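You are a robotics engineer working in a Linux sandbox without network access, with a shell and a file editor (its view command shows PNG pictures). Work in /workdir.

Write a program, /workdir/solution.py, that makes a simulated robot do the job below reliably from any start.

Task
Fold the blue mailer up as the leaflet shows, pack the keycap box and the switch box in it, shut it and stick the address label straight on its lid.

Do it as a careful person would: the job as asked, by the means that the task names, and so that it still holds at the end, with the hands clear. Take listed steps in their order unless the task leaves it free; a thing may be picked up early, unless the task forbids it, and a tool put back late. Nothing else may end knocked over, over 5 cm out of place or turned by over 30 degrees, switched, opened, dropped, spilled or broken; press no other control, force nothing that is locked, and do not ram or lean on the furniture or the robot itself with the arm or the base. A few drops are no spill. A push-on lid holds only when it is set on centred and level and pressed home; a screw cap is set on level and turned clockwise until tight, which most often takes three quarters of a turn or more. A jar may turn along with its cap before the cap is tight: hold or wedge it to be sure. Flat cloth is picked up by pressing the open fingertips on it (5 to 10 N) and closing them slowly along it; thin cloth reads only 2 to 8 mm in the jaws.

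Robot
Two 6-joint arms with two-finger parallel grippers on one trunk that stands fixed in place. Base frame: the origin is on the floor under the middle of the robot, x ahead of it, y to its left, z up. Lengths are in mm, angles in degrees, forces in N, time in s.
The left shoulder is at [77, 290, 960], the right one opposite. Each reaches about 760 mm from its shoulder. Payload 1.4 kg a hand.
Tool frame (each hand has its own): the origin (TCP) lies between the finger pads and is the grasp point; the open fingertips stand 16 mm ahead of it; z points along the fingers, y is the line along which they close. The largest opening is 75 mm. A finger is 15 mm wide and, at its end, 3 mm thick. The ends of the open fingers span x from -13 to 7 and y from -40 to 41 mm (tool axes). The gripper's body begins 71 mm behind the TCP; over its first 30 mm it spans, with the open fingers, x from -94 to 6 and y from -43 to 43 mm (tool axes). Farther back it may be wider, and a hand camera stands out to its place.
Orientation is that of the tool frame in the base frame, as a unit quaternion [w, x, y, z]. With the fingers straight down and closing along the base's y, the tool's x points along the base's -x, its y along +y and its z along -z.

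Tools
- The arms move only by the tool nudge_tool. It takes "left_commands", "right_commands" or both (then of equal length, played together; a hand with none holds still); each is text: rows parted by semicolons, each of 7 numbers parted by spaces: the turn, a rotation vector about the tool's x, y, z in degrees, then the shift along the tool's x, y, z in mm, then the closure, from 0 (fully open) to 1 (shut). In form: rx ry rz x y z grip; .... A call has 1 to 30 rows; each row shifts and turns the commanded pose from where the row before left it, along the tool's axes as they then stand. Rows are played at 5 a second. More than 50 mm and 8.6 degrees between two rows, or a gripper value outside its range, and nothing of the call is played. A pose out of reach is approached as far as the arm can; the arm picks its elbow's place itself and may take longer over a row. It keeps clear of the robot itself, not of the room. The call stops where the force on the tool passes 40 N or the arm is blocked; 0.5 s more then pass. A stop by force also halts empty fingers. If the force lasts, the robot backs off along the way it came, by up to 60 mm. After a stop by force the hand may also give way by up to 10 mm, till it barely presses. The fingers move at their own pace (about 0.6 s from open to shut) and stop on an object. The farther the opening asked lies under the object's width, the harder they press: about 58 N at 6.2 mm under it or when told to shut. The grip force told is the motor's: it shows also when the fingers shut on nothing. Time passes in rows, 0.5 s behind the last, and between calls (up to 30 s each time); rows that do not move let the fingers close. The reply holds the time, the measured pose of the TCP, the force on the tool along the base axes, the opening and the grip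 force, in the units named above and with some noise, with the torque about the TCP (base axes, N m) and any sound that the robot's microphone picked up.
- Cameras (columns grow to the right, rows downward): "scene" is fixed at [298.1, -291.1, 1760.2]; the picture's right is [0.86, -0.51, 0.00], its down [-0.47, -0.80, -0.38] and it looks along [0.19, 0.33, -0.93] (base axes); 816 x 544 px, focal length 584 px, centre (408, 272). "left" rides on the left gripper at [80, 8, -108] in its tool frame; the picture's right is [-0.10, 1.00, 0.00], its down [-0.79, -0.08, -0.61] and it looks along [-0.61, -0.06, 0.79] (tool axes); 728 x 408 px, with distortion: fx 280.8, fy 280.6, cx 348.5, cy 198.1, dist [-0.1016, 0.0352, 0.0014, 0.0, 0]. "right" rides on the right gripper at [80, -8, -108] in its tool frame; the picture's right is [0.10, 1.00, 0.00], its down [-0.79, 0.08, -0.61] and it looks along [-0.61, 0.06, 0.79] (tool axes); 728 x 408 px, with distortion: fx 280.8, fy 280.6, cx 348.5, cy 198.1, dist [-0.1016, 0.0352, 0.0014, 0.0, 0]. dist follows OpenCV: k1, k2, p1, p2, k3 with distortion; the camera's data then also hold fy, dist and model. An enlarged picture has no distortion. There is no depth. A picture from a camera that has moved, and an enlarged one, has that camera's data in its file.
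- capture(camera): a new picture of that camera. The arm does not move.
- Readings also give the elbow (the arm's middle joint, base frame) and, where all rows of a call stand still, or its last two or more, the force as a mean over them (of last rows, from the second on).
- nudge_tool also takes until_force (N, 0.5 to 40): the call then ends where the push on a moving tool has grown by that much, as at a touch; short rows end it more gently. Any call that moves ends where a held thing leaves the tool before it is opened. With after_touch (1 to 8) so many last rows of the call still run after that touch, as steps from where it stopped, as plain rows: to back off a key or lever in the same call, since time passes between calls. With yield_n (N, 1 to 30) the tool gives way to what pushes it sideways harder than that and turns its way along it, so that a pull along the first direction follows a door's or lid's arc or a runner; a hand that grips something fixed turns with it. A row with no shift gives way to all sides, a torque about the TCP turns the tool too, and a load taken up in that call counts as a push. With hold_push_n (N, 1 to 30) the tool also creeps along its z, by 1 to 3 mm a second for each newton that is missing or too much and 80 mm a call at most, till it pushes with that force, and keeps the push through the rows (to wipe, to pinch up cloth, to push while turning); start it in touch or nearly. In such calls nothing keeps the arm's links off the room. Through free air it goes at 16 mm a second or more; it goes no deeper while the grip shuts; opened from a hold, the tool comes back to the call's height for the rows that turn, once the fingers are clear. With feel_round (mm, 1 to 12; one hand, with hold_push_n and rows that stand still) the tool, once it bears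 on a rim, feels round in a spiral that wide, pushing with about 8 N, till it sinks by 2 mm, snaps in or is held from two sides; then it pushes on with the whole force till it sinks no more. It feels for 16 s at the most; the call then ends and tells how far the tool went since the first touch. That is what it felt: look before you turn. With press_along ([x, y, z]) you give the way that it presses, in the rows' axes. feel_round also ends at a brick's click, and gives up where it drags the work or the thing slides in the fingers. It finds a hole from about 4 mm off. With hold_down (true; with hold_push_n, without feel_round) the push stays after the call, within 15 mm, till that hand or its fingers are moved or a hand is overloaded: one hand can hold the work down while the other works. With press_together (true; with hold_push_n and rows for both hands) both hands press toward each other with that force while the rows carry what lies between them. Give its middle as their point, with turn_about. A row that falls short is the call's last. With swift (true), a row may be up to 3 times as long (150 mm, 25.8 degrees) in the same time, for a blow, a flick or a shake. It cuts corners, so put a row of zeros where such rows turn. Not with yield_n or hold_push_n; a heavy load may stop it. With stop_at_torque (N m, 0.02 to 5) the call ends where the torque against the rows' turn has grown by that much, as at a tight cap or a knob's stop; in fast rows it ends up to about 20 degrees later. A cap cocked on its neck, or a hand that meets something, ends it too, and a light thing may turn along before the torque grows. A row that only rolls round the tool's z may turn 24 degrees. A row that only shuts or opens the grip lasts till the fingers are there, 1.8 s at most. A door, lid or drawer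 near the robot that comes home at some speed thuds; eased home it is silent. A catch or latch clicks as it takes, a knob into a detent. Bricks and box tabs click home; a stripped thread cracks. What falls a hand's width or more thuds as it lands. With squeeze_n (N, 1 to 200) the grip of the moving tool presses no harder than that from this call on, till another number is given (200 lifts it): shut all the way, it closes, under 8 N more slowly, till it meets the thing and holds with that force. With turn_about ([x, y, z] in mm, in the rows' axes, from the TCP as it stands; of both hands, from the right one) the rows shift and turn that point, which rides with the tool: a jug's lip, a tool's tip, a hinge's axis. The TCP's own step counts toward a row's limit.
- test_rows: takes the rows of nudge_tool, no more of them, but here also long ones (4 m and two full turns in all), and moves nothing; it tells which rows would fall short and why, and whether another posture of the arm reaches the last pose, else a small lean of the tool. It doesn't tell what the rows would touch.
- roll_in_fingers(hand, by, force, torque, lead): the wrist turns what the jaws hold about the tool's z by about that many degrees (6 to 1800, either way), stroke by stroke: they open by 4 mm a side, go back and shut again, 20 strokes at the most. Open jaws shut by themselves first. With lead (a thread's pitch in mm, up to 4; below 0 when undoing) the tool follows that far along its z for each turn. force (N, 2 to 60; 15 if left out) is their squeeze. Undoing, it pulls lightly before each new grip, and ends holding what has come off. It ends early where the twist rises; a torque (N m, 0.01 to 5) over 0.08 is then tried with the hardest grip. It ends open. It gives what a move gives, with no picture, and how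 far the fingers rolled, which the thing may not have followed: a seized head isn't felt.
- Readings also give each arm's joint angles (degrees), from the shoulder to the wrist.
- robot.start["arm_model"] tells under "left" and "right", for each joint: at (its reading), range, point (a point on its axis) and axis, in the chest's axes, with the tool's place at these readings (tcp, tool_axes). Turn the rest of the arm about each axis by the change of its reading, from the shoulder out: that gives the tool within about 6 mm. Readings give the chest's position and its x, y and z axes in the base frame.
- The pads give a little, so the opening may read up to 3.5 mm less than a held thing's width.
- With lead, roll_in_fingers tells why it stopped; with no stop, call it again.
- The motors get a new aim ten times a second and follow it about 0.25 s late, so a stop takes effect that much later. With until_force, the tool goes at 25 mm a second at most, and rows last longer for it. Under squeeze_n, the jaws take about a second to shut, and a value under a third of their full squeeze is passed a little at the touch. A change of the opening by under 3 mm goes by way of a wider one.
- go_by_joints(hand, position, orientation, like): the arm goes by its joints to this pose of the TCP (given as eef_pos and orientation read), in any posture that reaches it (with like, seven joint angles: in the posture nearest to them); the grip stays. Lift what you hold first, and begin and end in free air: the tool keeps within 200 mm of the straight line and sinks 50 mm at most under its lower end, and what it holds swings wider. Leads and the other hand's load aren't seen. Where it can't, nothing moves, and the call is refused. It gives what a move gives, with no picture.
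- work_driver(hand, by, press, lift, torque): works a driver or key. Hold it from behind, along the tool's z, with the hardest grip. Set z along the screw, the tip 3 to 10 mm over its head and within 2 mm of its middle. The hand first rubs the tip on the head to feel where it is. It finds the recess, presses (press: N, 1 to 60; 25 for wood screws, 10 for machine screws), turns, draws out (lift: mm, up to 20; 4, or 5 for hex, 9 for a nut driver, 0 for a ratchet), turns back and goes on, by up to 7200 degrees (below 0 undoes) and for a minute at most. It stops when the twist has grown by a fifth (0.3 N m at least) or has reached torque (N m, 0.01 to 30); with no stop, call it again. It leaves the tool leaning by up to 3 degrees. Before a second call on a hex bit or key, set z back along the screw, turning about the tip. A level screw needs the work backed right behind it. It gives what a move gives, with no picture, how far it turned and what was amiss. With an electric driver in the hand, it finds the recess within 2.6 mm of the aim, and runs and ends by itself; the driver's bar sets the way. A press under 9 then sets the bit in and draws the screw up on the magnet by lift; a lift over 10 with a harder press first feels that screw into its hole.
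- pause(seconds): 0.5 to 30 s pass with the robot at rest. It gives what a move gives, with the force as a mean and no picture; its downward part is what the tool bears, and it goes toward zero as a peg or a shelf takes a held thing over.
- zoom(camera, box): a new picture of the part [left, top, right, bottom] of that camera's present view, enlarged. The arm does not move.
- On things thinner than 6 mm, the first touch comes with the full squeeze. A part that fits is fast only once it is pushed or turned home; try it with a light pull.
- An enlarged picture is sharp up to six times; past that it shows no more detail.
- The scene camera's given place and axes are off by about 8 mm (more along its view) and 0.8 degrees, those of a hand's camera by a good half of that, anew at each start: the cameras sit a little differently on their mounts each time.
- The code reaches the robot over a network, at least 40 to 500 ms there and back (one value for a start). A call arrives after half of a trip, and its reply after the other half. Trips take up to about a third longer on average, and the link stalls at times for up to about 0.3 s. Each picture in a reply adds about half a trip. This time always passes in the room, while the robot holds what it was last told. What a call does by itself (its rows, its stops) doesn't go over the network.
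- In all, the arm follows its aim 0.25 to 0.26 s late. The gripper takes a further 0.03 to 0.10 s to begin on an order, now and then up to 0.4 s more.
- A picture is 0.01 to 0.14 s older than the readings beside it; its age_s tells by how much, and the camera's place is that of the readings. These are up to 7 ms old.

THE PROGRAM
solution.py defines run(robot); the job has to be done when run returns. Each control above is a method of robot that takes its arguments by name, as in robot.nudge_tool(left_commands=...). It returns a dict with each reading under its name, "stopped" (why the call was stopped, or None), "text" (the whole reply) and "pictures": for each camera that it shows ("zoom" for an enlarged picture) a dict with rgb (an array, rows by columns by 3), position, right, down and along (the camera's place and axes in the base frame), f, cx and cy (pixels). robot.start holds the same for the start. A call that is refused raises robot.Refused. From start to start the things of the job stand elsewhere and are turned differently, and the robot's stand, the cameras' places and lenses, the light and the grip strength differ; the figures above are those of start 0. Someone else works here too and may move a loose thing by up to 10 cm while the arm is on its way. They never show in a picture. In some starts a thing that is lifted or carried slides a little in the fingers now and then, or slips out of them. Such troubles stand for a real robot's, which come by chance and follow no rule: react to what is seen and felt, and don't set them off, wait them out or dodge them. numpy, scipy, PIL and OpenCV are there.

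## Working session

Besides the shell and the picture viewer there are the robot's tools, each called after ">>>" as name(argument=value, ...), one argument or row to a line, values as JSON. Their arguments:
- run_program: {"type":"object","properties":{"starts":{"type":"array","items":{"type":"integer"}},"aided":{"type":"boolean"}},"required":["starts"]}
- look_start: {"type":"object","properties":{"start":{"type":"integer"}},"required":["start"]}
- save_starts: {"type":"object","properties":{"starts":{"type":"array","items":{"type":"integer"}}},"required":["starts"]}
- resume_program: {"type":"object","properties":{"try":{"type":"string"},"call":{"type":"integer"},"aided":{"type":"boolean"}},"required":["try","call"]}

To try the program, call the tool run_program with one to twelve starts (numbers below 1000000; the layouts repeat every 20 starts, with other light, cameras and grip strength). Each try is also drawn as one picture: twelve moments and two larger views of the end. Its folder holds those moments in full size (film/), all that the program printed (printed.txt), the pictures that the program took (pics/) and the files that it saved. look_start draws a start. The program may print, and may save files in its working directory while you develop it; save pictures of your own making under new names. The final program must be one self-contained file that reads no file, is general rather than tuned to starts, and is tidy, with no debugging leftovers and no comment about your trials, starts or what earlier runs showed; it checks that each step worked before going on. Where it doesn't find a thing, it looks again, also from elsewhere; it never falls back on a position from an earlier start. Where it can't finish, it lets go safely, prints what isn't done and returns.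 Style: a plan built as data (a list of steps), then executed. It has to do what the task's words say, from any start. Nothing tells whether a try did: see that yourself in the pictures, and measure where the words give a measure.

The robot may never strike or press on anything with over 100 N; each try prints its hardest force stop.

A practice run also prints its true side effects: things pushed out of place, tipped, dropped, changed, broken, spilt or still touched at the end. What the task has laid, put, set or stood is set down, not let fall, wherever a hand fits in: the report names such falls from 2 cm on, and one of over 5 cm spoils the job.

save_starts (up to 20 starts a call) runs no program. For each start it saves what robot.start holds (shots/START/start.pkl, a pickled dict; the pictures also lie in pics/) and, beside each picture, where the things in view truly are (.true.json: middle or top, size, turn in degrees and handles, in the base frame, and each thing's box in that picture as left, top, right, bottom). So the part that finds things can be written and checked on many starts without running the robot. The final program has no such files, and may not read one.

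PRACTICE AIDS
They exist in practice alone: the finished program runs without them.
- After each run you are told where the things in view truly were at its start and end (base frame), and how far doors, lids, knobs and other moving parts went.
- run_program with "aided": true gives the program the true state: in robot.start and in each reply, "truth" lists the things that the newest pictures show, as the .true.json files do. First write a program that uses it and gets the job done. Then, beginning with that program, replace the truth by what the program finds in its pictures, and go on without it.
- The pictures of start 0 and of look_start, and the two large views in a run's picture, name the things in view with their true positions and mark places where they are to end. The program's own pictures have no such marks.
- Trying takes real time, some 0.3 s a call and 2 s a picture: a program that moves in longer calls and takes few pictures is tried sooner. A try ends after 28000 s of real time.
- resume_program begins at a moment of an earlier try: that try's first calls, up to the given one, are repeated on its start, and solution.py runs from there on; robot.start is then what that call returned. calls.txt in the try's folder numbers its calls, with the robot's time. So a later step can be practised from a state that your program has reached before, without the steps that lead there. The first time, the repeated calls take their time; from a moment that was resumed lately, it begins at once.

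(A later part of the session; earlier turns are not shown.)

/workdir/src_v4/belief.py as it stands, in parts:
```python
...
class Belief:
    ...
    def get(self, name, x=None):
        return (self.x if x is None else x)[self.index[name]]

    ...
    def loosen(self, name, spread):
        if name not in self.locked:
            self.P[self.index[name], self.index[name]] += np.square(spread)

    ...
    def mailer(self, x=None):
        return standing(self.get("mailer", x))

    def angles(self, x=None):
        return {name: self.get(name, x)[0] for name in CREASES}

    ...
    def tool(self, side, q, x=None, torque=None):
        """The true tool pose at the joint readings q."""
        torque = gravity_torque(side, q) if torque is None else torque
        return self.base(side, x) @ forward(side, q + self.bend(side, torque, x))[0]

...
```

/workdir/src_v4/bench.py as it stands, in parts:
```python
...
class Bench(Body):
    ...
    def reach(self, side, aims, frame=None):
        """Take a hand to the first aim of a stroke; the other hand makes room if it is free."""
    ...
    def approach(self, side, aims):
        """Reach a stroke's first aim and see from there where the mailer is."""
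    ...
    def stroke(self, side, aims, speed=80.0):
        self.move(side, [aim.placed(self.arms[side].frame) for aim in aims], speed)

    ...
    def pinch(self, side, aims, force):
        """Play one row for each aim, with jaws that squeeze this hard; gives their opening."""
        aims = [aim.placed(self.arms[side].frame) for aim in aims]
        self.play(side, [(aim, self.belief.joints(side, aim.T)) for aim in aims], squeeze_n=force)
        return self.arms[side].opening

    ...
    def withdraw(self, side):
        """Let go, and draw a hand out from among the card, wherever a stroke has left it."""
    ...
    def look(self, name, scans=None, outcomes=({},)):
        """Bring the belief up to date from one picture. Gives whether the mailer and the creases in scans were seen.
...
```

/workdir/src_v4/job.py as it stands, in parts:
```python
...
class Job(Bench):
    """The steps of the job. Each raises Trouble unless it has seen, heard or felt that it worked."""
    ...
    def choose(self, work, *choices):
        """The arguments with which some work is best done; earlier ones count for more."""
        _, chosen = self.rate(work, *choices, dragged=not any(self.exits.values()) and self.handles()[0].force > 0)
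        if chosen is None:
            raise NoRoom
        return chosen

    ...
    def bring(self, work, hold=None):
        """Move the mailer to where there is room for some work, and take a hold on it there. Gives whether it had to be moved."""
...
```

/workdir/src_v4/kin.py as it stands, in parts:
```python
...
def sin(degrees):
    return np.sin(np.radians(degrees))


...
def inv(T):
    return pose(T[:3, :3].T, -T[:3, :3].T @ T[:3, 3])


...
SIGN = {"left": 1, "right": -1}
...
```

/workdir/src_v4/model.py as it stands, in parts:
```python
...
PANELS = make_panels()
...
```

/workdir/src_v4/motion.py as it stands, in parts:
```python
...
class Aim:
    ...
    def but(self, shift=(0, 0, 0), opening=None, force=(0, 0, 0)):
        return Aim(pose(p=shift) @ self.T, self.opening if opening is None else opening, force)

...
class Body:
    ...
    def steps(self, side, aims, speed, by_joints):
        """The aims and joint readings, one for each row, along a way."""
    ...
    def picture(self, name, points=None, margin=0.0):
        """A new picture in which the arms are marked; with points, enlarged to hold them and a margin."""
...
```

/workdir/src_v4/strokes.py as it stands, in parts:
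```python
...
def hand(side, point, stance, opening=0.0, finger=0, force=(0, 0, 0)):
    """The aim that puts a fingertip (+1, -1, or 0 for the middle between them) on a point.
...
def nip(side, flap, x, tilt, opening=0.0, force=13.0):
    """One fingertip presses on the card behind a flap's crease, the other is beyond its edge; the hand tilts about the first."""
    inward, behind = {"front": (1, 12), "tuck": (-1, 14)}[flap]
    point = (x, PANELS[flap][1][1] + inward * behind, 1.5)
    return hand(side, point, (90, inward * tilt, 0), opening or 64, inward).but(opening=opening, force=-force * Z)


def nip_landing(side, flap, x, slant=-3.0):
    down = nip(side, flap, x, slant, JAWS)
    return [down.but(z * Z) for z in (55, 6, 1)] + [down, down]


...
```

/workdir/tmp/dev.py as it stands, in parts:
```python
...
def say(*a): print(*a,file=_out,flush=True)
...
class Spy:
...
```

>>> run_program(
  starts=[20,25,32,36,38],
  aided=true,
)

```text
start 20: the program ran to its end; ended at 168 s after 135 calls; force stops 0; side effects: post box is still touched; picture: runs/127_start20/film.png
truly, at the start (base frame, mm): blue mailer middle [442.0, 79.0, 741.0], turned -122.0 degrees; keycap box middle [621.0, 276.0, 748.0], turned -135.0 degrees; blue mailer inside top [445.0, 77.0, 743.0], turned -122.0 degrees; switch box middle [464.0, -206.0, 748.0], turned -98.0 degrees; address label middle [579.0, -156.0, 815.0], turned -110.0 degrees; blue mailer front wall middle [375.0, 121.0, 741.0], turned to 0.0 degrees (shut 90.0, open 0.0); blue mailer left front ear middle [429.0, 204.0, 741.0], turned to -0.0 degrees (shut 90.0, open 0.0); blue mailer left outer wall middle [500.0, 171.0, 741.0], turned to -0.0 degrees (shut 90.0, open 0.0); blue mailer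 right front ear middle [323.0, 37.0, 741.0], turned to -0.0 degrees (shut 90.0, open 0.0); blue mailer left wall top middle [517.0, 198.0, 741.0], turned to -0.0 degrees (shut 90.0, open 0.0); blue mailer left inner wall middle [534.0, 224.0, 741.0], turned to -0.0 degrees (shut 90.0, open 0.0); blue mailer right outer wall middle [383.0, -13.0, 741.0], turned to -0.0 degrees (shut 90.0, open 0.0); blue mailer left back ear middle [560.0, 121.0, 741.0], turned to 0.0 degrees (shut 90.0, open 0.0); blue mailer back wall middle [508.0, 37.0, 741.0], turned to -0.0 degrees (shut 90.0, open 0.0); blue mailer right wall top middle [366.0, -40.0, 741.0], turned to -0.0 degrees (shut 90.0, open 0.0); red plug middle [443.0, 414.0, 748.0], turned 90.0 degrees
truly, at the end (base frame, mm): blue mailer middle [450.0, 88.0, 741.0], turned -125.0 degrees; keycap box middle [621.0, 276.0, 748.0], turned -135.0 degrees; blue mailer inside top [453.0, 86.0, 743.0], turned -125.0 degrees; switch box middle [464.0, -206.0, 748.0], turned -98.0 degrees; address label middle [579.0, -156.0, 815.0], turned -110.0 degrees; blue mailer right outer wall middle [387.0, -1.0, 742.0], turned to 0.3 degrees (shut 90.0, open 0.0); blue mailer right wall top middle [368.0, -27.0, 742.0], turned to -0.0 degrees (shut 90.0, open 0.0); blue mailer front wall middle [386.0, 134.0, 741.0], turned to 0.0 degrees (shut 90.0, open 0.0); blue mailer right front ear middle [329.0, 52.0, 742.0], turned to 0.1 degrees (shut 90.0, open 0.0); blue mailer right back ear middle [456.0, -37.0, 742.0], turned to 0.3 degrees (shut 90.0, open 0.0); blue mailer right inner wall middle [350.0, -52.0, 742.0], turned to -0.0 degrees (shut 90.0, open 0.0); blue mailer back wall middle [514.0, 42.0, 742.0], turned to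 0.0 degrees (shut 90.0, open 0.0); blue mailer left front ear middle [444.0, 214.0, 742.0], turned to 0.0 degrees (shut 90.0, open 0.0); blue mailer right lid wing middle [526.0, -76.0, 742.0], turned to 0.0 degrees (shut 90.0, open 0.0); blue mailer left outer wall middle [513.0, 177.0, 742.0], turned to 0.0 degrees (shut 90.0, open 0.0); blue mailer lid middle [577.0, -3.0, 742.0], turned to -0.0 degrees (shut 90.0, open 0.0)
truly, parts that move: blue mailer front wall turns from 90 (shut) to 0 (open) degrees: 0 at the start, -0.2 to 0.7 on the way, 0 at the end; blue mailer left front ear turns from 90 (shut) to 0 (open) degrees: -0 at the start, -0 to -0 on the way, 0 at the end; blue mailer left outer wall turns from 90 (shut) to 0 (open) degrees: -0 at the start, -0 to 0.1 on the way, 0 at the end; blue mailer right front ear turns from 90 (shut) to 0 (open) degrees: -0 at the start, -0 to 0.1 on the way, 0.1 at the end; blue mailer left wall top turns from 90 (shut) to 0 (open) degrees: -0 at the start, -0 to -0 on the way, -0 at the end; blue mailer left inner wall turns from 90 (shut) to 0 (open) degrees: -0 at the start, -0 to -0 on the way, -0 at the end; blue mailer right outer wall turns from 90 (shut) to 0 (open) degrees: -0 at the start, -0 to 0.4 on the way, 0.3 at the end; blue mailer left back ear turns from 90 (shut) to 0 (open) degrees: 0 at the start, 0 to 0 on the way, 0 at the end

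start 25: the program ran to its end; ended at 166 s after 120 calls; force stops 0; side effects: post box is still touched; picture: runs/127_start25/film.png
truly, at the start (base frame, mm): blue mailer middle [430.0, -76.0, 741.0], turned -67.0 degrees; keycap box middle [578.0, 202.0, 748.0], turned -137.0 degrees; blue mailer inside top [434.0, -74.0, 743.0], turned -67.0 degrees; switch box middle [422.0, -321.0, 748.0], turned -163.0 degrees; address label middle [590.0, -292.0, 815.0], turned -96.0 degrees; blue mailer left front ear middle [320.0, -16.0, 741.0], turned to -0.0 degrees (shut 90.0, open 0.0); blue mailer left inner wall middle [362.0, 82.0, 741.0], turned to -0.0 degrees (shut 90.0, open 0.0); blue mailer left wall top middle [374.0, 54.0, 741.0], turned to -0.0 degrees (shut 90.0, open 0.0); blue mailer left outer wall middle [387.0, 24.0, 741.0], turned to -0.0 degrees (shut 90.0, open 0.0); blue mailer front wall middle [358.0, -107.0, 741.0], turned to 0.0 degrees (shut 90.0, open 0.0); blue mailer left back ear middle [462.0, 46.0, 741.0], turned to 0.0 degrees (shut 90.0, open 0.0); blue mailer back wall middle [503.0, -44.0, 741.0], turned to -0.0 degrees (shut 90.0, open 0.0); blue mailer right front ear middle [398.0, -197.0, 741.0], turned to -0.0 degrees (shut 90.0, open 0.0); blue mailer left lid wing middle [539.0, 69.0, 741.0], turned to 0.0 degrees (shut 90.0, open 0.0); blue mailer right outer wall middle [473.0, -176.0, 741.0], turned to -0.0 degrees (shut 90.0, open 0.0); green plug middle [347.0, 338.0, 748.0], turned 90.0 degrees
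truly, at the end (base frame, mm): blue mailer middle [450.0, -70.0, 741.0], turned -57.0 degrees; keycap box middle [578.0, 202.0, 748.0], turned -137.0 degrees; blue mailer inside top [454.0, -67.0, 743.0], turned -57.0 degrees; switch box middle [422.0, -321.0, 748.0], turned -163.0 degrees; address label middle [590.0, -292.0, 815.0], turned -96.0 degrees; blue mailer left outer wall middle [391.0, 22.0, 742.0], turned to 0.2 degrees (shut 90.0, open 0.0); blue mailer front wall middle [384.0, -112.0, 742.0], turned to 0.0 degrees (shut 90.0, open 0.0); blue mailer left wall top middle [374.0, 49.0, 742.0], turned to -0.0 degrees (shut 90.0, open 0.0); blue mailer left back ear middle [462.0, 56.0, 742.0], turned to 0.4 degrees (shut 90.0, open 0.0); blue mailer left front ear middle [331.0, -29.0, 742.0], turned to 0.6 degrees (shut 90.0, open 0.0); blue mailer back wall middle [517.0, -27.0, 742.0], turned to 0.0 degrees (shut 90.0, open 0.0); blue mailer left inner wall middle [357.0, 75.0, 742.0], turned to -0.0 degrees (shut 90.0, open 0.0); blue mailer right front ear middle [439.0, -195.0, 742.0], turned to 0.1 degrees (shut 90.0, open 0.0); blue mailer left lid wing middle [533.0, 91.0, 742.0], turned to 0.0 degrees (shut 90.0, open 0.0); blue mailer lid middle [582.0, 15.0, 742.0], turned to -0.0 degrees (shut 90.0, open 0.0); blue mailer right outer wall middle [509.0, -161.0, 742.0], turned to 0.1 degrees (shut 90.0, open 0.0)
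truly, parts that move: blue mailer left front ear turns from 90 (shut) to 0 (open) degrees: -0 at the start, -0 to 0.7 on the way, 0.6 at the end; blue mailer left inner wall turns from 90 (shut) to 0 (open) degrees: -0 at the start, -0 to -0 on the way, -0 at the end; blue mailer left wall top turns from 90 (shut) to 0 (open) degrees: -0 at the start, -0 to -0 on the way, -0 at the end; blue mailer left outer wall turns from 90 (shut) to 0 (open) degrees: -0 at the start, -0 to 0.3 on the way, 0.2 at the end; blue mailer front wall turns from 90 (shut) to 0 (open) degrees: 0 at the start, 0 to 0.4 on the way, 0 at the end; blue mailer left back ear turns from 90 (shut) to 0 (open) degrees: 0 at the start, 0 to 0.4 on the way, 0.4 at the end; blue mailer back wall turns from 90 (shut) to 0 (open) degrees: -0 at the start, -0 to 0.1 on the way, 0 at the end; blue mailer right front ear turns from 90 (shut) to 0 (open) degrees: -0 at the start, -0 to 0.1 on the way, 0.1 at the end

start 32: the program ran to its end; ended at 154 s after 120 calls; force stops 0; side effects: post box is still touched; picture: runs/127_start32/film.png
truly, at the start (base frame, mm): blue mailer middle [474.0, 69.0, 741.0], turned -104.0 degrees; keycap box middle [702.0, 215.0, 748.0], turned -111.0 degrees; blue mailer inside top [478.0, 68.0, 743.0], turned -104.0 degrees; switch box middle [477.0, -209.0, 748.0], turned 69.0 degrees; address label middle [623.0, -270.0, 815.0], turned -67.0 degrees; blue mailer front wall middle [398.0, 89.0, 741.0], turned to 0.0 degrees (shut 90.0, open 0.0); blue mailer right front ear middle [375.0, -8.0, 741.0], turned to -0.0 degrees (shut 90.0, open 0.0); blue mailer left front ear middle [424.0, 184.0, 741.0], turned to -0.0 degrees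 (shut 90.0, open 0.0); blue mailer right inner wall middle [432.0, -97.0, 741.0], turned to -0.0 degrees (shut 90.0, open 0.0); blue mailer right wall top middle [440.0, -67.0, 741.0], turned to -0.0 degrees (shut 90.0, open 0.0); blue mailer right outer wall middle [447.0, -37.0, 741.0], turned to -0.0 degrees (shut 90.0, open 0.0); blue mailer left outer wall middle [501.0, 175.0, 741.0], turned to -0.0 degrees (shut 90.0, open 0.0); blue mailer left wall top middle [509.0, 206.0, 741.0], turned to -0.0 degrees (shut 90.0, open 0.0); blue mailer left inner wall middle [517.0, 236.0, 741.0], turned to -0.0 degrees (shut 90.0, open 0.0); blue mailer back wall middle [551.0, 50.0, 741.0], turned to -0.0 degrees (shut 90.0, open 0.0); blue mailer right back ear middle [525.0, -46.0, 741.0], turned to 0.0 degrees (shut 90.0, open 0.0)
truly, at the end (base frame, mm): blue mailer middle [493.0, 64.0, 741.0], turned -114.0 degrees; keycap box middle [702.0, 215.0, 748.0], turned -111.0 degrees; blue mailer inside top [497.0, 62.0, 743.0], turned -114.0 degrees; switch box middle [477.0, -209.0, 748.0], turned 69.0 degrees; address label middle [623.0, -270.0, 815.0], turned -67.0 degrees; blue mailer right outer wall middle [449.0, -36.0, 742.0], turned to 0.2 degrees (shut 90.0, open 0.0); blue mailer right wall top middle [437.0, -66.0, 742.0], turned to -0.0 degrees (shut 90.0, open 0.0); blue mailer front wall middle [421.0, 95.0, 742.0], turned to 0.0 degrees (shut 90.0, open 0.0); blue mailer right back ear middle [525.0, -58.0, 742.0], turned to 0.3 degrees (shut 90.0, open 0.0); blue mailer right front ear middle [382.0, 4.0, 742.0], turned to 0.5 degrees (shut 90.0, open 0.0); blue mailer right inner wall middle [424.0, -94.0, 742.0], turned to -0.0 degrees (shut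 90.0, open 0.0); blue mailer back wall middle [565.0, 32.0, 742.0], turned to 0.0 degrees (shut 90.0, open 0.0); blue mailer left front ear middle [461.0, 185.0, 742.0], turned to 0.0 degrees (shut 90.0, open 0.0); blue mailer right lid wing middle [601.0, -81.0, 742.0], turned to 0.0 degrees (shut 90.0, open 0.0); blue mailer lid middle [636.0, 1.0, 742.0], turned to -0.0 degrees (shut 90.0, open 0.0); blue mailer left outer wall middle [536.0, 164.0, 742.0], turned to 0.1 degrees (shut 90.0, open 0.0)
truly, parts that move: blue mailer front wall turns from 90 (shut) to 0 (open) degrees: 0 at the start, 0 to 10.7 on the way, 0 at the end; blue mailer right front ear turns from 90 (shut) to 0 (open) degrees: -0 at the start, -0 to 0.5 on the way, 0.5 at the end; blue mailer left front ear turns from 90 (shut) to 0 (open) degrees: -0 at the start, -0 to -0 on the way, 0 at the end; blue mailer right inner wall turns from 90 (shut) to 0 (open) degrees: -0 at the start, -0 to -0 on the way, -0 at the end; blue mailer right wall top turns from 90 (shut) to 0 (open) degrees: -0 at the start, -0 to -0 on the way, -0 at the end; blue mailer right outer wall turns from 90 (shut) to 0 (open) degrees: -0 at the start, -0 to 0.2 on the way, 0.2 at the end; blue mailer left outer wall turns from 90 (shut) to 0 (open) degrees: -0 at the start, -0 to 0.1 on the way, 0.1 at the end; blue mailer left wall top turns from 90 (shut) to 0 (open) degrees: -0 at the start, -0 to -0 on the way, -0 at the end

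start 36: the program ran to its end; ended at 159 s after 120 calls; force stops 0; side effects: post box is still touched; picture: runs/127_start36/film.png
truly, at the start (base frame, mm): blue mailer middle [410.0, 18.0, 741.0], turned -62.0 degrees; keycap box middle [628.0, 242.0, 748.0], turned -110.0 degrees; blue mailer inside top [413.0, 20.0, 743.0], turned -62.0 degrees; switch box middle [400.0, -291.0, 748.0], turned 157.0 degrees; address label middle [600.0, -189.0, 815.0], turned -68.0 degrees; blue mailer left wall top middle [345.0, 143.0, 741.0], turned to -0.0 degrees (shut 90.0, open 0.0); blue mailer left outer wall middle [359.0, 115.0, 741.0], turned to -0.0 degrees (shut 90.0, open 0.0); blue mailer left inner wall middle [330.0, 171.0, 741.0], turned to -0.0 degrees (shut 90.0, open 0.0); blue mailer left front ear middle [295.0, 70.0, 741.0], turned to -0.0 degrees (shut 90.0, open 0.0); blue mailer left back ear middle [433.0, 142.0, 741.0], turned to 0.0 degrees (shut 90.0, open 0.0); blue mailer front wall middle [340.0, -18.0, 741.0], turned to 0.0 degrees (shut 90.0, open 0.0); blue mailer back wall middle [480.0, 55.0, 741.0], turned to -0.0 degrees (shut 90.0, open 0.0); blue mailer left lid wing middle [507.0, 170.0, 741.0], turned to 0.0 degrees (shut 90.0, open 0.0); blue mailer right front ear middle [387.0, -105.0, 741.0], turned to -0.0 degrees (shut 90.0, open 0.0); blue mailer lid middle [548.0, 91.0, 741.0], turned to -0.0 degrees (shut 90.0, open 0.0); blue mailer right outer wall middle [460.0, -78.0, 741.0], turned to -0.0 degrees (shut 90.0, open 0.0)
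truly, at the end (base frame, mm): blue mailer middle [429.0, 28.0, 741.0], turned -53.0 degrees; keycap box middle [628.0, 242.0, 748.0], turned -110.0 degrees; blue mailer inside top [433.0, 30.0, 743.0], turned -53.0 degrees; switch box middle [400.0, -291.0, 748.0], turned 157.0 degrees; address label middle [600.0, -189.0, 815.0], turned -68.0 degrees; blue mailer left outer wall middle [363.0, 114.0, 742.0], turned to 0.2 degrees (shut 90.0, open 0.0); blue mailer front wall middle [367.0, -20.0, 742.0], turned to 0.0 degrees (shut 90.0, open 0.0); blue mailer left wall top middle [344.0, 140.0, 742.0], turned to -0.0 degrees (shut 90.0, open 0.0); blue mailer left back ear middle [431.0, 153.0, 742.0], turned to 0.3 degrees (shut 90.0, open 0.0); blue mailer left front ear middle [308.0, 59.0, 742.0], turned to 0.2 degrees (shut 90.0, open 0.0); blue mailer back wall middle [492.0, 76.0, 742.0], turned to 0.0 degrees (shut 90.0, open 0.0); blue mailer left inner wall middle [325.0, 164.0, 742.0], turned to -0.0 degrees (shut 90.0, open 0.0); blue mailer right front ear middle [428.0, -98.0, 742.0], turned to 0.0 degrees (shut 90.0, open 0.0); blue mailer left lid wing middle [500.0, 194.0, 742.0], turned to 0.0 degrees (shut 90.0, open 0.0); blue mailer lid middle [554.0, 122.0, 742.0], turned to -0.0 degrees (shut 90.0, open 0.0); blue mailer right outer wall middle [496.0, -59.0, 742.0], turned to 0.2 degrees (shut 90.0, open 0.0)
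truly, parts that move: blue mailer left wall top turns from 90 (shut) to 0 (open) degrees: -0 at the start, -0 to -0 on the way, -0 at the end; blue mailer left outer wall turns from 90 (shut) to 0 (open) degrees: -0 at the start, -0 to 0.2 on the way, 0.2 at the end; blue mailer left inner wall turns from 90 (shut) to 0 (open) degrees: -0 at the start, -0 to -0 on the way, -0 at the end; blue mailer left front ear turns from 90 (shut) to 0 (open) degrees: -0 at the start, -0 to 0.3 on the way, 0.2 at the end; blue mailer left back ear turns from 90 (shut) to 0 (open) degrees: 0 at the start, 0 to 0.4 on the way, 0.3 at the end; blue mailer front wall turns from 90 (shut) to 0 (open) degrees: 0 at the start, 0 to 0.3 on the way, 0 at the end; blue mailer back wall turns from 90 (shut) to 0 (open) degrees: -0 at the start, -0 to 0.1 on the way, 0 at the end; blue mailer left lid wing turns from 90 (shut) to 0 (open) degrees: 0 at the start, 0 to 0 on the way, 0 at the end

start 38: the program crashed; ended at 100 s after 71 calls; force stops 0; side effects: post box is still touched; picture: runs/127_start38/film.png
truly, at the start (base frame, mm): blue mailer middle [321.0, 25.0, 741.0], turned -71.0 degrees; keycap box middle [460.0, 270.0, 748.0], turned -4.0 degrees; blue mailer inside top [324.0, 26.0, 743.0], turned -71.0 degrees; switch box middle [276.0, -189.0, 748.0], turned -133.0 degrees; address label middle [519.0, -200.0, 815.0], turned -73.0 degrees; blue mailer right front ear middle [280.0, -94.0, 741.0], turned to -0.0 degrees (shut 90.0, open 0.0); blue mailer right wall top middle [367.0, -108.0, 741.0], turned to -0.0 degrees (shut 90.0, open 0.0); blue mailer right outer wall middle [357.0, -78.0, 741.0], turned to -0.0 degrees (shut 90.0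, open 0.0); blue mailer right inner wall middle [378.0, -137.0, 741.0], turned to -0.0 degrees (shut 90.0, open 0.0); blue mailer right back ear middle [427.0, -42.0, 741.0], turned to 0.0 degrees (shut 90.0, open 0.0); blue mailer left outer wall middle [284.0, 128.0, 741.0], turned to -0.0 degrees (shut 90.0, open 0.0); blue mailer front wall middle [246.0, -1.0, 741.0], turned to 0.0 degrees (shut 90.0, open 0.0); blue mailer left wall top middle [274.0, 158.0, 741.0], turned to -0.0 degrees (shut 90.0, open 0.0); blue mailer left back ear middle [361.0, 144.0, 741.0], turned to 0.0 degrees (shut 90.0, open 0.0); blue mailer left inner wall middle [263.0, 187.0, 741.0], turned to -0.0 degrees (shut 90.0, open 0.0); blue mailer left front ear middle [215.0, 93.0, 741.0], turned to -0.0 degrees (shut 90.0, open 0.0)
truly, at the end (base frame, mm): blue mailer middle [339.0, 37.0, 741.0], turned -77.0 degrees; keycap box middle [460.0, 270.0, 748.0], turned -4.0 degrees; blue mailer inside top [343.0, 38.0, 743.0], turned -77.0 degrees; switch box middle [276.0, -189.0, 748.0], turned -133.0 degrees; address label middle [519.0, -200.0, 815.0], turned -73.0 degrees; blue mailer right outer wall middle [363.0, -70.0, 742.0], turned to 0.1 degrees (shut 90.0, open 0.0); blue mailer front wall middle [262.0, 19.0, 742.0], turned to 0.2 degrees (shut 90.0, open 0.0); blue mailer right back ear middle [436.0, -42.0, 742.0], turned to 0.0 degrees (shut 90.0, open 0.0); blue mailer right wall top middle [370.0, -101.0, 742.0], turned to 0.0 degrees (shut 90.0, open 0.0); blue mailer right front ear middle [285.0, -77.0, 742.0], turned to 0.0 degrees (shut 90.0, open 0.0); blue mailer back wall middle [416.0, 54.0, 742.0], turned to 0.0 degrees (shut 90.0, open 0.0); blue mailer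 right inner wall middle [377.0, -131.0, 742.0], turned to 0.0 degrees (shut 90.0, open 0.0); blue mailer right lid wing middle [512.0, -16.0, 742.0], turned to 0.0 degrees (shut 90.0, open 0.0); blue mailer left front ear middle [241.0, 116.0, 742.0], turned to 0.0 degrees (shut 90.0, open 0.0); blue mailer lid middle [491.0, 72.0, 742.0], turned to -0.0 degrees (shut 90.0, open 0.0); blue mailer left back ear middle [392.0, 150.0, 742.0], turned to 0.0 degrees (shut 90.0, open 0.0)
truly, parts that move: blue mailer right front ear turns from 90 (shut) to 0 (open) degrees: -0 at the start, -0 to -0 on the way, 0 at the end; blue mailer right wall top turns from 90 (shut) to 0 (open) degrees: -0 at the start, -0 to -0 on the way, 0 at the end; blue mailer right outer wall turns from 90 (shut) to 0 (open) degrees: -0 at the start, -0 to 0.1 on the way, 0.1 at the end; blue mailer right inner wall turns from 90 (shut) to 0 (open) degrees: -0 at the start, -0 to -0 on the way, 0 at the end; blue mailer right back ear turns from 90 (shut) to 0 (open) degrees: 0 at the start, 0 to 0 on the way, 0 at the end; blue mailer left outer wall turns from 90 (shut) to 0 (open) degrees: -0 at the start, -0 to 0.2 on the way, 0.2 at the end; blue mailer front wall turns from 90 (shut) to 0 (open) degrees: 0 at the start, 0 to 0.2 on the way, 0.2 at the end; blue mailer left wall top turns from 90 (shut) to 0 (open) degrees: -0 at the start, -0 to -0 on the way, -0 at the end
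Traceback (most recent call last):
  File "solution.py", line 2525, in run
    b.stroke(side,out,150)
    ~~~~~~~~^^^^^^^^^^^^^^
  File "solution.py", line 1458, in stroke
    self.move(side, [aim.placed(self.arms[side].frame) for aim in aims], speed)
    ~~~~~~~~~^^^^^^^^^^^^^^^^^^^^^^^^^^^^^^^^^^^^^^^^^^^^^^^^^^^^^^^^^^^^^^^^^^
  File "solution.py", line 1002, in move
    self.play(side, self.steps(side, aims, speed, by_joints))
    ~~~~~~~~~^^^^^^^^^^^^^^^^^^^^^^^^^^^^^^^^^^^^^^^^^^^^^^^^
  File "solution.py", line 997, in play
    raise Stopped(f"the {side} arm was stopped ({why})")
<run_path>.Stopped: the left arm was stopped (out of reach)
```

```bash
cd /workdir && for d in runs/127_*; do echo $d $(grep RES $d/log.txt | cut -c5-40 | tr ' ' ':' ); done
```

```text
runs/127_start20 0:0 1:0 2:0 3:0 T:the:left:arm:was:stopped:(stopped: 4:0 ESET:75:right:[-0.2:-0.1::0.5:-2.3:- ESET:80:left:[-0.1:-1.3::0.1::2.8:-0 5:0 6:0 0:0 1:0 2:0 3:1 4:0 5:0 6:0
runs/127_start25 0:0 1:0 2:0 3:0 4:0 5:0 6:0 0:0 1:0 2:0 3:0 4:0 5:0 6:0
runs/127_start32 0:10 1:0 2:0 3:11 4:0 5:0 6:0 0:0 1:0 2:0 3:0 4:0 5:0 6:0
runs/127_start36 0:0 1:0 2:0 3:0 4:0 5:0 6:0 0:0 1:0 2:0 3:0 4:0 5:0 6:0
runs/127_start38 0:0 T:the:left:hand:can't:get:there 1:0 2:0 3:0 4:0 T:the:left:hand:can't:get:there 5:0
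```

```bash
cd /workdir && grep -A1 "RES [0-9]" runs/127_start32/log.txt | grep -v '^--' | paste - - | cut -c1-150 | head -8; grep -A1 "RES" runs/125_start20/log.txt | grep -v '^--' | paste - - | cut -c1-190 | head -10; grep '!' runs/127_start20/log.txt | head -3; cat src/kin.py | sed -n 45,121p
```

```text
RES 0 10	     left  aim 22,-108,17 is 17,-102,13 lag [-0.5 -2.6 -2.9 -8.6  1.5 -2. ] w 0.1 F 
RES 1 0	     left  aim 22,-108,17 is 29,-56,35 lag [-0.6 -1.5 -0.5 -2.8  0.6 -0.9] w 0.1 F 
RES 2 0	     left  aim 22,-68,19 is 29,-8,48 lag [-0.1 -0.6 -0.5 -1.5  0.6 -0.7] w 75.0 F 
RES 3 11	     left  aim 22,-68,18 is 22,-55,17 lag [-0.8 -2.5 -2.2 -6.8  2.8 -1.6] w 75.0 F 
RES 4 0	     left  aim 22,-68,19 is 34,12,55 lag [-0.1 -0.9 -0.8  0.7  0.7 -0.2] w 75.0 F 
RES 5 0	     left  aim 22,-108,17 is 35,-45,50 lag [-0.2 -1.  -0.3  0.3  0.3 -0.3] w 0.1 F 
RES 6 0	     left  aim 22,-68,20 is 28,-1,50 lag [-0.3 -0.9 -0.8  0.8 -0.2 -0.7] w 75.0 F 
RES 0 0	     left  aim 22,-108,17 is 32,-41,39 lag [-0.2 -1.1 -0.4  0.1  0.5 -0.3] w 0.0 F 
   46 RES 5 0 1 16 aim 22,-105,18 is 21,-58,19 w 0.1 front=0 445,81,741 -123.0 0	     left  aim 22,-105,18 is 21,-58,19 lag [-0.   0.9 -1.2  0.6 -0.4 -0.6] w 0.1 F 
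   51 RES 6 0 1 16 aim 23,-121,-0 is 23,-121,-0 w 0.1 front=0 445,81,742 -123.0 0	     left  aim 23,-121,-0 is 23,-121,-0 lag [0. 0. 0. 0. 0. 0.] w 0.1 F 
   RESET 54 right [-0.4 -0.   0.2 -1.5 -1.4  0.4]	  57 r 101-0 438,79,-122 err -7,-2,1 
   RESET 59 left [-0.1 -0.7  0.2 -0.3  0.  -0.2]	  62 l 98-0 438,79,-122 err -7,-2,1 
   64 RES 7 0 1 16 aim 22,-105,18 is 22,-38,20 w 0.1 front=0 448,81,741 -123.0 0	     left  aim 22,-105,18 is 22,-38,20 lag [-0.1  0.6 -0.4  0.3 -0.1  0. ] w 0.1 F 
   69 RES 8.5 0 1 16 aim 22,-105,18 is 20,-101,15 w 0.1 front=14 449,80,741 -123.0 0	     left  aim 22,-105,18 is 20,-101,15 lag [ -0.   -0.8  -3.1 -11.6  -0.5  -2.3] w 0.1 F 
   74 RES 10 0 1 16 aim 22,-105,18 is 22,-11,23 w 0.1 front=0 450,80,741 -123.0 0	     left  aim 22,-105,18 is 22,-11,23 lag [-0.1  0.7 -0.6  0.6 -0.  -0. ] w 0.1 F 
   79 RES 6.5 0 0 16 aim 22,-105,18 is 19,-101,14 w 0.1 front=13 452,80,741 -124.0 0	     left  aim 22,-105,18 is 19,-101,14 lag [-0.2 -2.4 -2.9 -8.8 -0.1 -1.6] w 0.1 F 
   84 RES 6.5 -15 0 16 aim 22,-68,28 is 19,-6,61 w 74.7 front=0 452,80,741 -124.0 0	     left  aim 22,-68,28 is 19,-6,61 lag [ 0.  -0.8 -0.6  0.5 -0.2 -0.3] w 74.7 F 
   89 RES 6.5 10 0 16 aim 22,-105,18 is 21,-100,14 w 0.1 front=11 453,79,741 -124.0 0	     left  aim 22,-105,18 is 21,-100,14 lag [ 0.1 -2.3 -2.9 -8.4 -0.1 -1.6] w 0.1 F 
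   ! 71 ['stopped in row 5 (left hand): the arm was blocked; the commanded pose is now the measured one']

def inv(T):
    return pose(T[:3, :3].T, -T[:3, :3].T @ T[:3, 3])


def apply(T, points):
    """Points as one pose, or each of a stack of poses, places them."""
    return np.asarray(points, float) @ T[..., :3, :3].swapaxes(-1, -2) + (T[:, None, :3, 3] if T.ndim > 2 else T[:3, 3])


def hinge(point, axis, degrees):
    """The turn about a line, as a pose."""
    R = rot(np.asarray(axis, float) * degrees)
    return pose(R, np.asarray(point, float) - R @ point)


def blend(A, B, s):
    turn = rot(s * rotvec(A[:3, :3].T @ B[:3, :3]))
    return pose(A[:3, :3] @ turn, (1 - s) * A[:3, 3] + s * B[:3, 3])


def wrap(degrees, period=360.0):
    return (degrees + period / 2) % period - period / 2


# ---------------------------------------------------------------- arm kinematics

SIGN = {"left": 1, "right": -1}
OTHER = {"left": "right", "right": "left"}
JOINT_RANGE = np.array([[-148, 173], [-88, 118], [2, 175], [-88, 88], [2, 178], [-118, 118]], float)
FOOT = {side: np.array([60.0, 300 * s, 960]) for side, s in SIGN.items()}
X, Y, Z = np.eye(3)


def forward(side, q):
    """The tool pose, the joint points and the joint axes at joint angles q, or at each of a stack of them."""
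    s = SIGN[side]
    swing, shoulder, elbow, wrist, yaw, roll = np.radians(q).T[..., None]
    out = np.cos(swing) * X - s * np.sin(swing) * Y
    across = cross(Z, out)
    pitches = np.array([shoulder, shoulder + elbow, shoulder + elbow + wrist])
    ahead, below = np.sin(pitches) * out + np.cos(pitches) * Z, np.cos(pitches) * out - np.sin(pitches) * Z
    at = np.cumsum([FOOT[side] + 0 * out, 20 * out, 264 * ahead[0], 245 * ahead[1] - 60 * below[1], 74 * ahead[2], 0 * out], 0)
    z = np.sin(yaw) * ahead[2] - s * np.cos(yaw) * across
    x = np.cos(roll) * below[2] - s * np.sin(roll) * cross(z, below[2])
    along = np.array([0 * out - s * Z, across, across, across, -s * below[2], -s * z])
    return pose(np.stack([x, cross(z, x), z], -1), at[4] + 44 * x + 166.3 * z), at, along


def inverse(side, T):
    """Joint angles for a tool pose, and the least room to a joint's limit in degrees (below 0: out of reach)."""
    s = SIGN[side]
    x, z = T[..., :3, 0], T[..., :3, 2]
    wrist = T[..., :3, 3] - 44 * x - 166.3 * z - FOOT[side]
    bearing = np.arctan2(wrist[..., 1], wrist[..., 0])
    out = np.cos(bearing)[..., None] * X + np.sin(bearing)[..., None] * Y
    pitch = np.arctan2((z * out).sum(-1), z[..., 2]) % (2 * np.pi)
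    r, h = (wrist * out).sum(-1) - 20 - 74 * np.sin(pitch), wrist[..., 2] - 74 * np.cos(pitch)
    upper, fore, kink = 264.0, np.hypot(60, 245), np.arctan2(60, 245)
    cosine = (r * r + h * h - upper ** 2 - fore ** 2) / (2 * upper * fore)
    bend = np.arccos(cosine.clip(-1, 1))
    shoulder = np.arctan2(r, h) - np.arctan2(fore * np.sin(bend), upper + fore * np.cos(bend))
    below = np.cos(pitch)[..., None] * out - np.sin(pitch)[..., None] * Z
    roll = np.arctan2((cross(below, x) * z).sum(-1), (below * x).sum(-1))
    yaw = np.arccos((s * cross(z, out)[..., 2]).clip(-1, 1))
    q = np.degrees([-s * bearing, shoulder, bend + kink, pitch - shoulder - bend - kink, yaw, -s * roll]).T
    stretch = np.degrees(bend) - 12 - 100 * np.maximum(cosine - 1, 0)
    return q, np.minimum(stretch, range_room(q))


def range_room(q):
    return np.minimum(q - JOINT_RANGE[:, 0], JOINT_RANGE[:, 1] - q).min(-1)


def read_pose(reply, side):
    w, x, y, z = reply[side + "_orientation"]
    return pose(Rotation.from_quat([x, y, z, w]).as_matrix(), reply[side + "_eef_pos"])
```

```bash
cd /workdir && for d in runs/126_*; do echo $d; grep "RES" $d/log.txt | cut -c5-150; done; ls -d runs/12[0-4]*; grep -v "^   [ !R]" runs/122_start20/log.txt | cut -c1-170 | head -30
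```

```text
runs/126_start20
l K 0 7 65.2g8 | 48.1g0 -> 0 rest 0.1
l K 12 7 63.7g12 | 40.0g0 -> 1 rest 0.3
l K 0 8 66.4g5 | 53.2g0 35.5g0 -> 0 rest 0.1
l K 12 8 65.5g7 | 55.0g0 39.9g0 -> 0 rest 0.2
l K 0 6 63.8g6 | 50.5g0 29.6g1 -> 0 rest 0.3
l K -8 7 66.8g8 | 40.1g0 -> 0 rest 0.1
l F 0 20 67.3g10 | 44.8g0 -> 1 rest 1.2
l F 12 20 67.0g7 | 57.7g0 -> 1 rest 1.1
l F 0 9 66.4g9 | 44.3g0 -> 1 rest 1.3
l F 12 9 66.1g4 | 37.1g0 -> 2 rest 2.2
runs/126_start25
r K 0 7 67.2g9 | 52.2g0 37.2g0 -> 0 rest 0.1
r K 12 7 67.6g8 | 67.5g8 47.5g0 -> 1 rest 0.6
r K 0 8 67.2g11 | 67.1g10 66.9g9 66.9g8 66.7g7 66.3g6 -> 17 rest 2.2
r K 12 8 66.3g7 | 66.2g6 66.1g6 65.2g7 65.1g6 65.0g5 -> 19 rest 3.8
r K 0 6 67.0g7 | 66.9g7 66.9g5 66.4g5 52.1g0 29.4g0 -> 4 rest 3.9
r K -8 7 67.3g5 | 62.4g6 62.3g6 62.3g5 59.0g5 55.9g6 -> 18 rest 4.7
r F 0 20 64.4g5 | 40.9g0 -> 5 rest 5.3
r F 12 20 65.0g10 | 44.3g0 -> 5 rest 5.2
r F 0 9 66.6g6 | 49.8g0 -> 5 rest 5.0
r F 12 9 64.6g7 | 61.0g6 -> 20 rest 5.4
runs/126_start32
l K 0 7 67.4g8 | 67.3g7 53.2g0 31.9g0 -> 0 rest 0.5
l K 12 7 65.9g9 | 65.6g9 65.5g8 65.1g7 65.4g7 64.8g6 -> 17 rest 1.3
l K 0 8 66.4g5 | 59.6g10 59.5g9 41.6g0 -> 3 rest 3.2
l K 12 8 65.3g8 | 65.0g7 65.0g7 64.9g6 61.8g6 61.7g6 -> 19 rest 3.3
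l K 0 6 66.7g5 | 66.3g4 66.3g4 63.8g8 63.6g7 63.3g6 -> 19 rest 5.3
l K -8 7 67.8g5 | 67.7g5 67.2g5 67.0g4 66.3g6 65.8g6 -> 22 rest 6.1
l F 0 20 65.1g10 | 49.8g0 -> 8 rest 7.4
l F 12 20 65.2g9 | 53.8g13 -> 17 rest 7.3
l F 0 9 66.8g6 | 58.9g6 -> 20 rest 6.8
l F 12 9 64.7g10 | 58.3g6 -> 21 rest 6.8
runs/120_start20
runs/121_start20
runs/122_start20
runs/123_start20
runs/124_start20
   chose (22,25,'left')
  34 l 100-0 437,76,-122 err -5,-3,0 
   site 440,85,-122 16
  37 s 209-0 438,81,-122 err -6,-3,0 
  40 l 102-0 439,81,-122 err -5,-3,0 
  45 l 92-0 434,82,-122 err -6,-4,1 
RES front C 10 11:40.3/0(F8,g0) rest 0.1
  58 l 87-0 428,86,-122 err -5,-3,1 
RES front S 10 -3:60.2/1(F14,g9) 1:60.1/5(F14,g9) 5:60.1/10(F14,g8) 8:45.3/0(F12,g0) 11:20.7/0(F11,g0) rest 0.1
  65 l 82-0 423,86,-122 err -6,-5,1 
RES front T 10 -3:62.3/0(F13,g7) 11:34.1/1(F12,g0) rest 1.1
  70 l 82-0 420,88,-122 err -5,-4,1 
RES front C 7 11:39.8/1(F7,g0) rest 1.1
  77 l 79-0 414,91,-123 err -5,-5,0 
RES front T 7 -3:62.7/1(F12,g0) 11:31.1/0(F10,g0) rest 0.1
  88 l 73-0 409,95,-123 err -5,-3,0 
RES front S 13 -3:64.9/0(F12,g9) 1:64.4/5(F11,g8) 5:52.2/0(F10,g0) 8:30.5/0(F8,g0) rest 0.1
  95 l 72-0 404,96,-123 err -5,-4,0 
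RES front T 13 -3:58.7/0(F11,g6) 11:17.5/0(F7,g0) rest 0.0
  104 l 70-0 400,98,-123 err -6,-4,0 
RES front S 7 -3:62.0/1(F11,g8) 1:62.0/4(F14,g7) 5:36.1/0(F12,g0) rest 0.1
  111 l 70-0 399,100,-123 err -5,-2,0 
RES front S 17 -3:59.1/1(F9,g5) 1:41.3/0(F12,g0) rest 0.0
   chose (22,25,'left')
  113 l 85-0 399,99,-123 err -5,-3,-0 
   site 335,190,-123 3
  116 s 174-0 364,152,-124 err -5,-4,0 
```

View /workdir/start0/pics/000_scene.png

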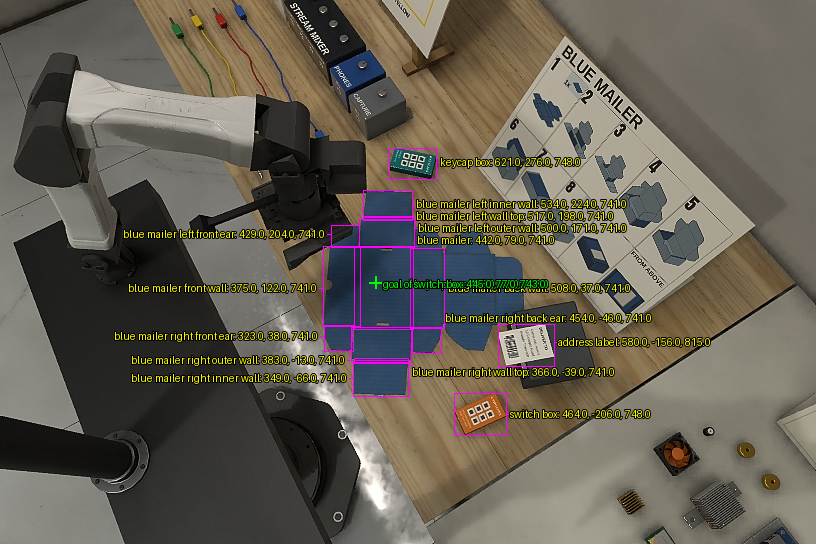

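```bash
cd /workdir && cat > tmp/r.py <<'EOF'
def nip2(side, flap, x, tilt, lean, opening=0.0, force=13.0, push=0., az=90):
    inward, behind = {"front": (1, 16), "tuck": (-1, 20)}[flap]
    point = (x, PANELS[flap][1][1] + inward * behind, 1.5+3*abs(sin(lean)))
    return hand(side, point, (az, inward * tilt, lean), opening or 68, inward).but(opening=opening, force=(0,inward*push,-force))
def run(robot):
    global PINCH
    PINCH=0
    b=Job(Spy(robot));steps(b,0,3,1)
    flap='front';rng=np.random.default_rng(int(abs(b.belief.get('mailer')[0])*1e4))
    def work(tilt, x, side):
        return [(side, nip_landing(side, flap, x)[::3] + [nip(side, flap, x, tilt)], None)]
    tilt, x, side = b.choose(work, (22,18), (25, -25), SIGN)
    b.bring(work(tilt, x, side));b.approach(side, nip_landing(side, flap, x))
    while b.robot.t<430:
      P=dict(rows=rng.choice([2,8]),push=rng.choice([0,5]),down=rng.choice([9,18]),lean=rng.choice([0,14,28]),slant=rng.choice([-2,-5]),sq=rng.choice([5,7.5,12]))
      try:
        slant,lean=P['slant'],P['lean'];down=nip2(side,flap,x,slant,lean,75,P['down'],P['push']/2);landing=[down.but(z * Z) for z in (40, 6, 1)] + [down, down]
        b.arms[side].frame=b.belief.mailer();b.stroke(side,landing,100);out=[]
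        def go(T):
            w=b.pinch(side,[nip2(side,flap,x,t,lean,0,P['down'],P['push']) for t in T],float(P['sq']));r=b.robot.reply;g=r[side+'_grip_force']
            M=inv(b.arms[side].frame)@b.tool(side);out.append((w,g,round(float(np.degrees(np.arctan2(-M[1,2],-M[2,2]))),1)));return w,g
        t=slant
        for k in range(3):
            w,g=go([slant]*2)
            if g>3.5: break
        for t1 in (2,6,10):
            if w<52: break
            w,g=go(np.linspace(t,t1,P['rows']+1)[1:]);t=t1
            if g<2: break
        b.picture(side);ang=b.robot.angles().get(flap,-9)
        b.stroke(side,[nip2(side,flap,x,t,lean).but(3*Z,min(w+10,75)),landing[0]],200)
      except Trouble as e: say('T',e);b.withdraw(side);b.bring(work(tilt, x, side));b.reach(side,nip_landing(side, flap, x));ang=None
      b.belief.loosen('mailer',(5,5,2));b.look(side)
      if ang is not None: say('RES',({k:float(v) for k,v in P.items()},out,ang,round(b.robot.angles().get(flap,-9),1)))
EOF
./mk tmp/r.py; cat > tmp/nipstat.py <<'EOF'
import sys,glob,numpy as np
A=[]
for d in sorted(glob.glob(f'runs/{sys.argv[1]}_*')):
    R=[eval(l[4:]) for l in open(d+'/log.txt') if l.startswith('RES (')]
    S=[sum(w>52 and g>2 for w,g,t in o if t>-99) for P,o,a,r in R]
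    print(d,len(R),'ok',sum(a>6+r/2 for P,o,a,r in R),' '.join(f'{a:.0f}' for P,o,a,r in R),'rest',R[-1][3] if R else '')
    A+=[(P,a>6+r/2,o) for P,o,a,r in R if r<3]
for k in A[0][0]:
    print(k,{v:f'{sum(ok for P,ok,o in A if P[k]==v)}/{sum(P[k]==v for P,ok,o in A)}' for v in sorted({P[k] for P,ok,o in A})})
EOF
```

```text
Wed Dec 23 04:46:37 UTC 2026
```

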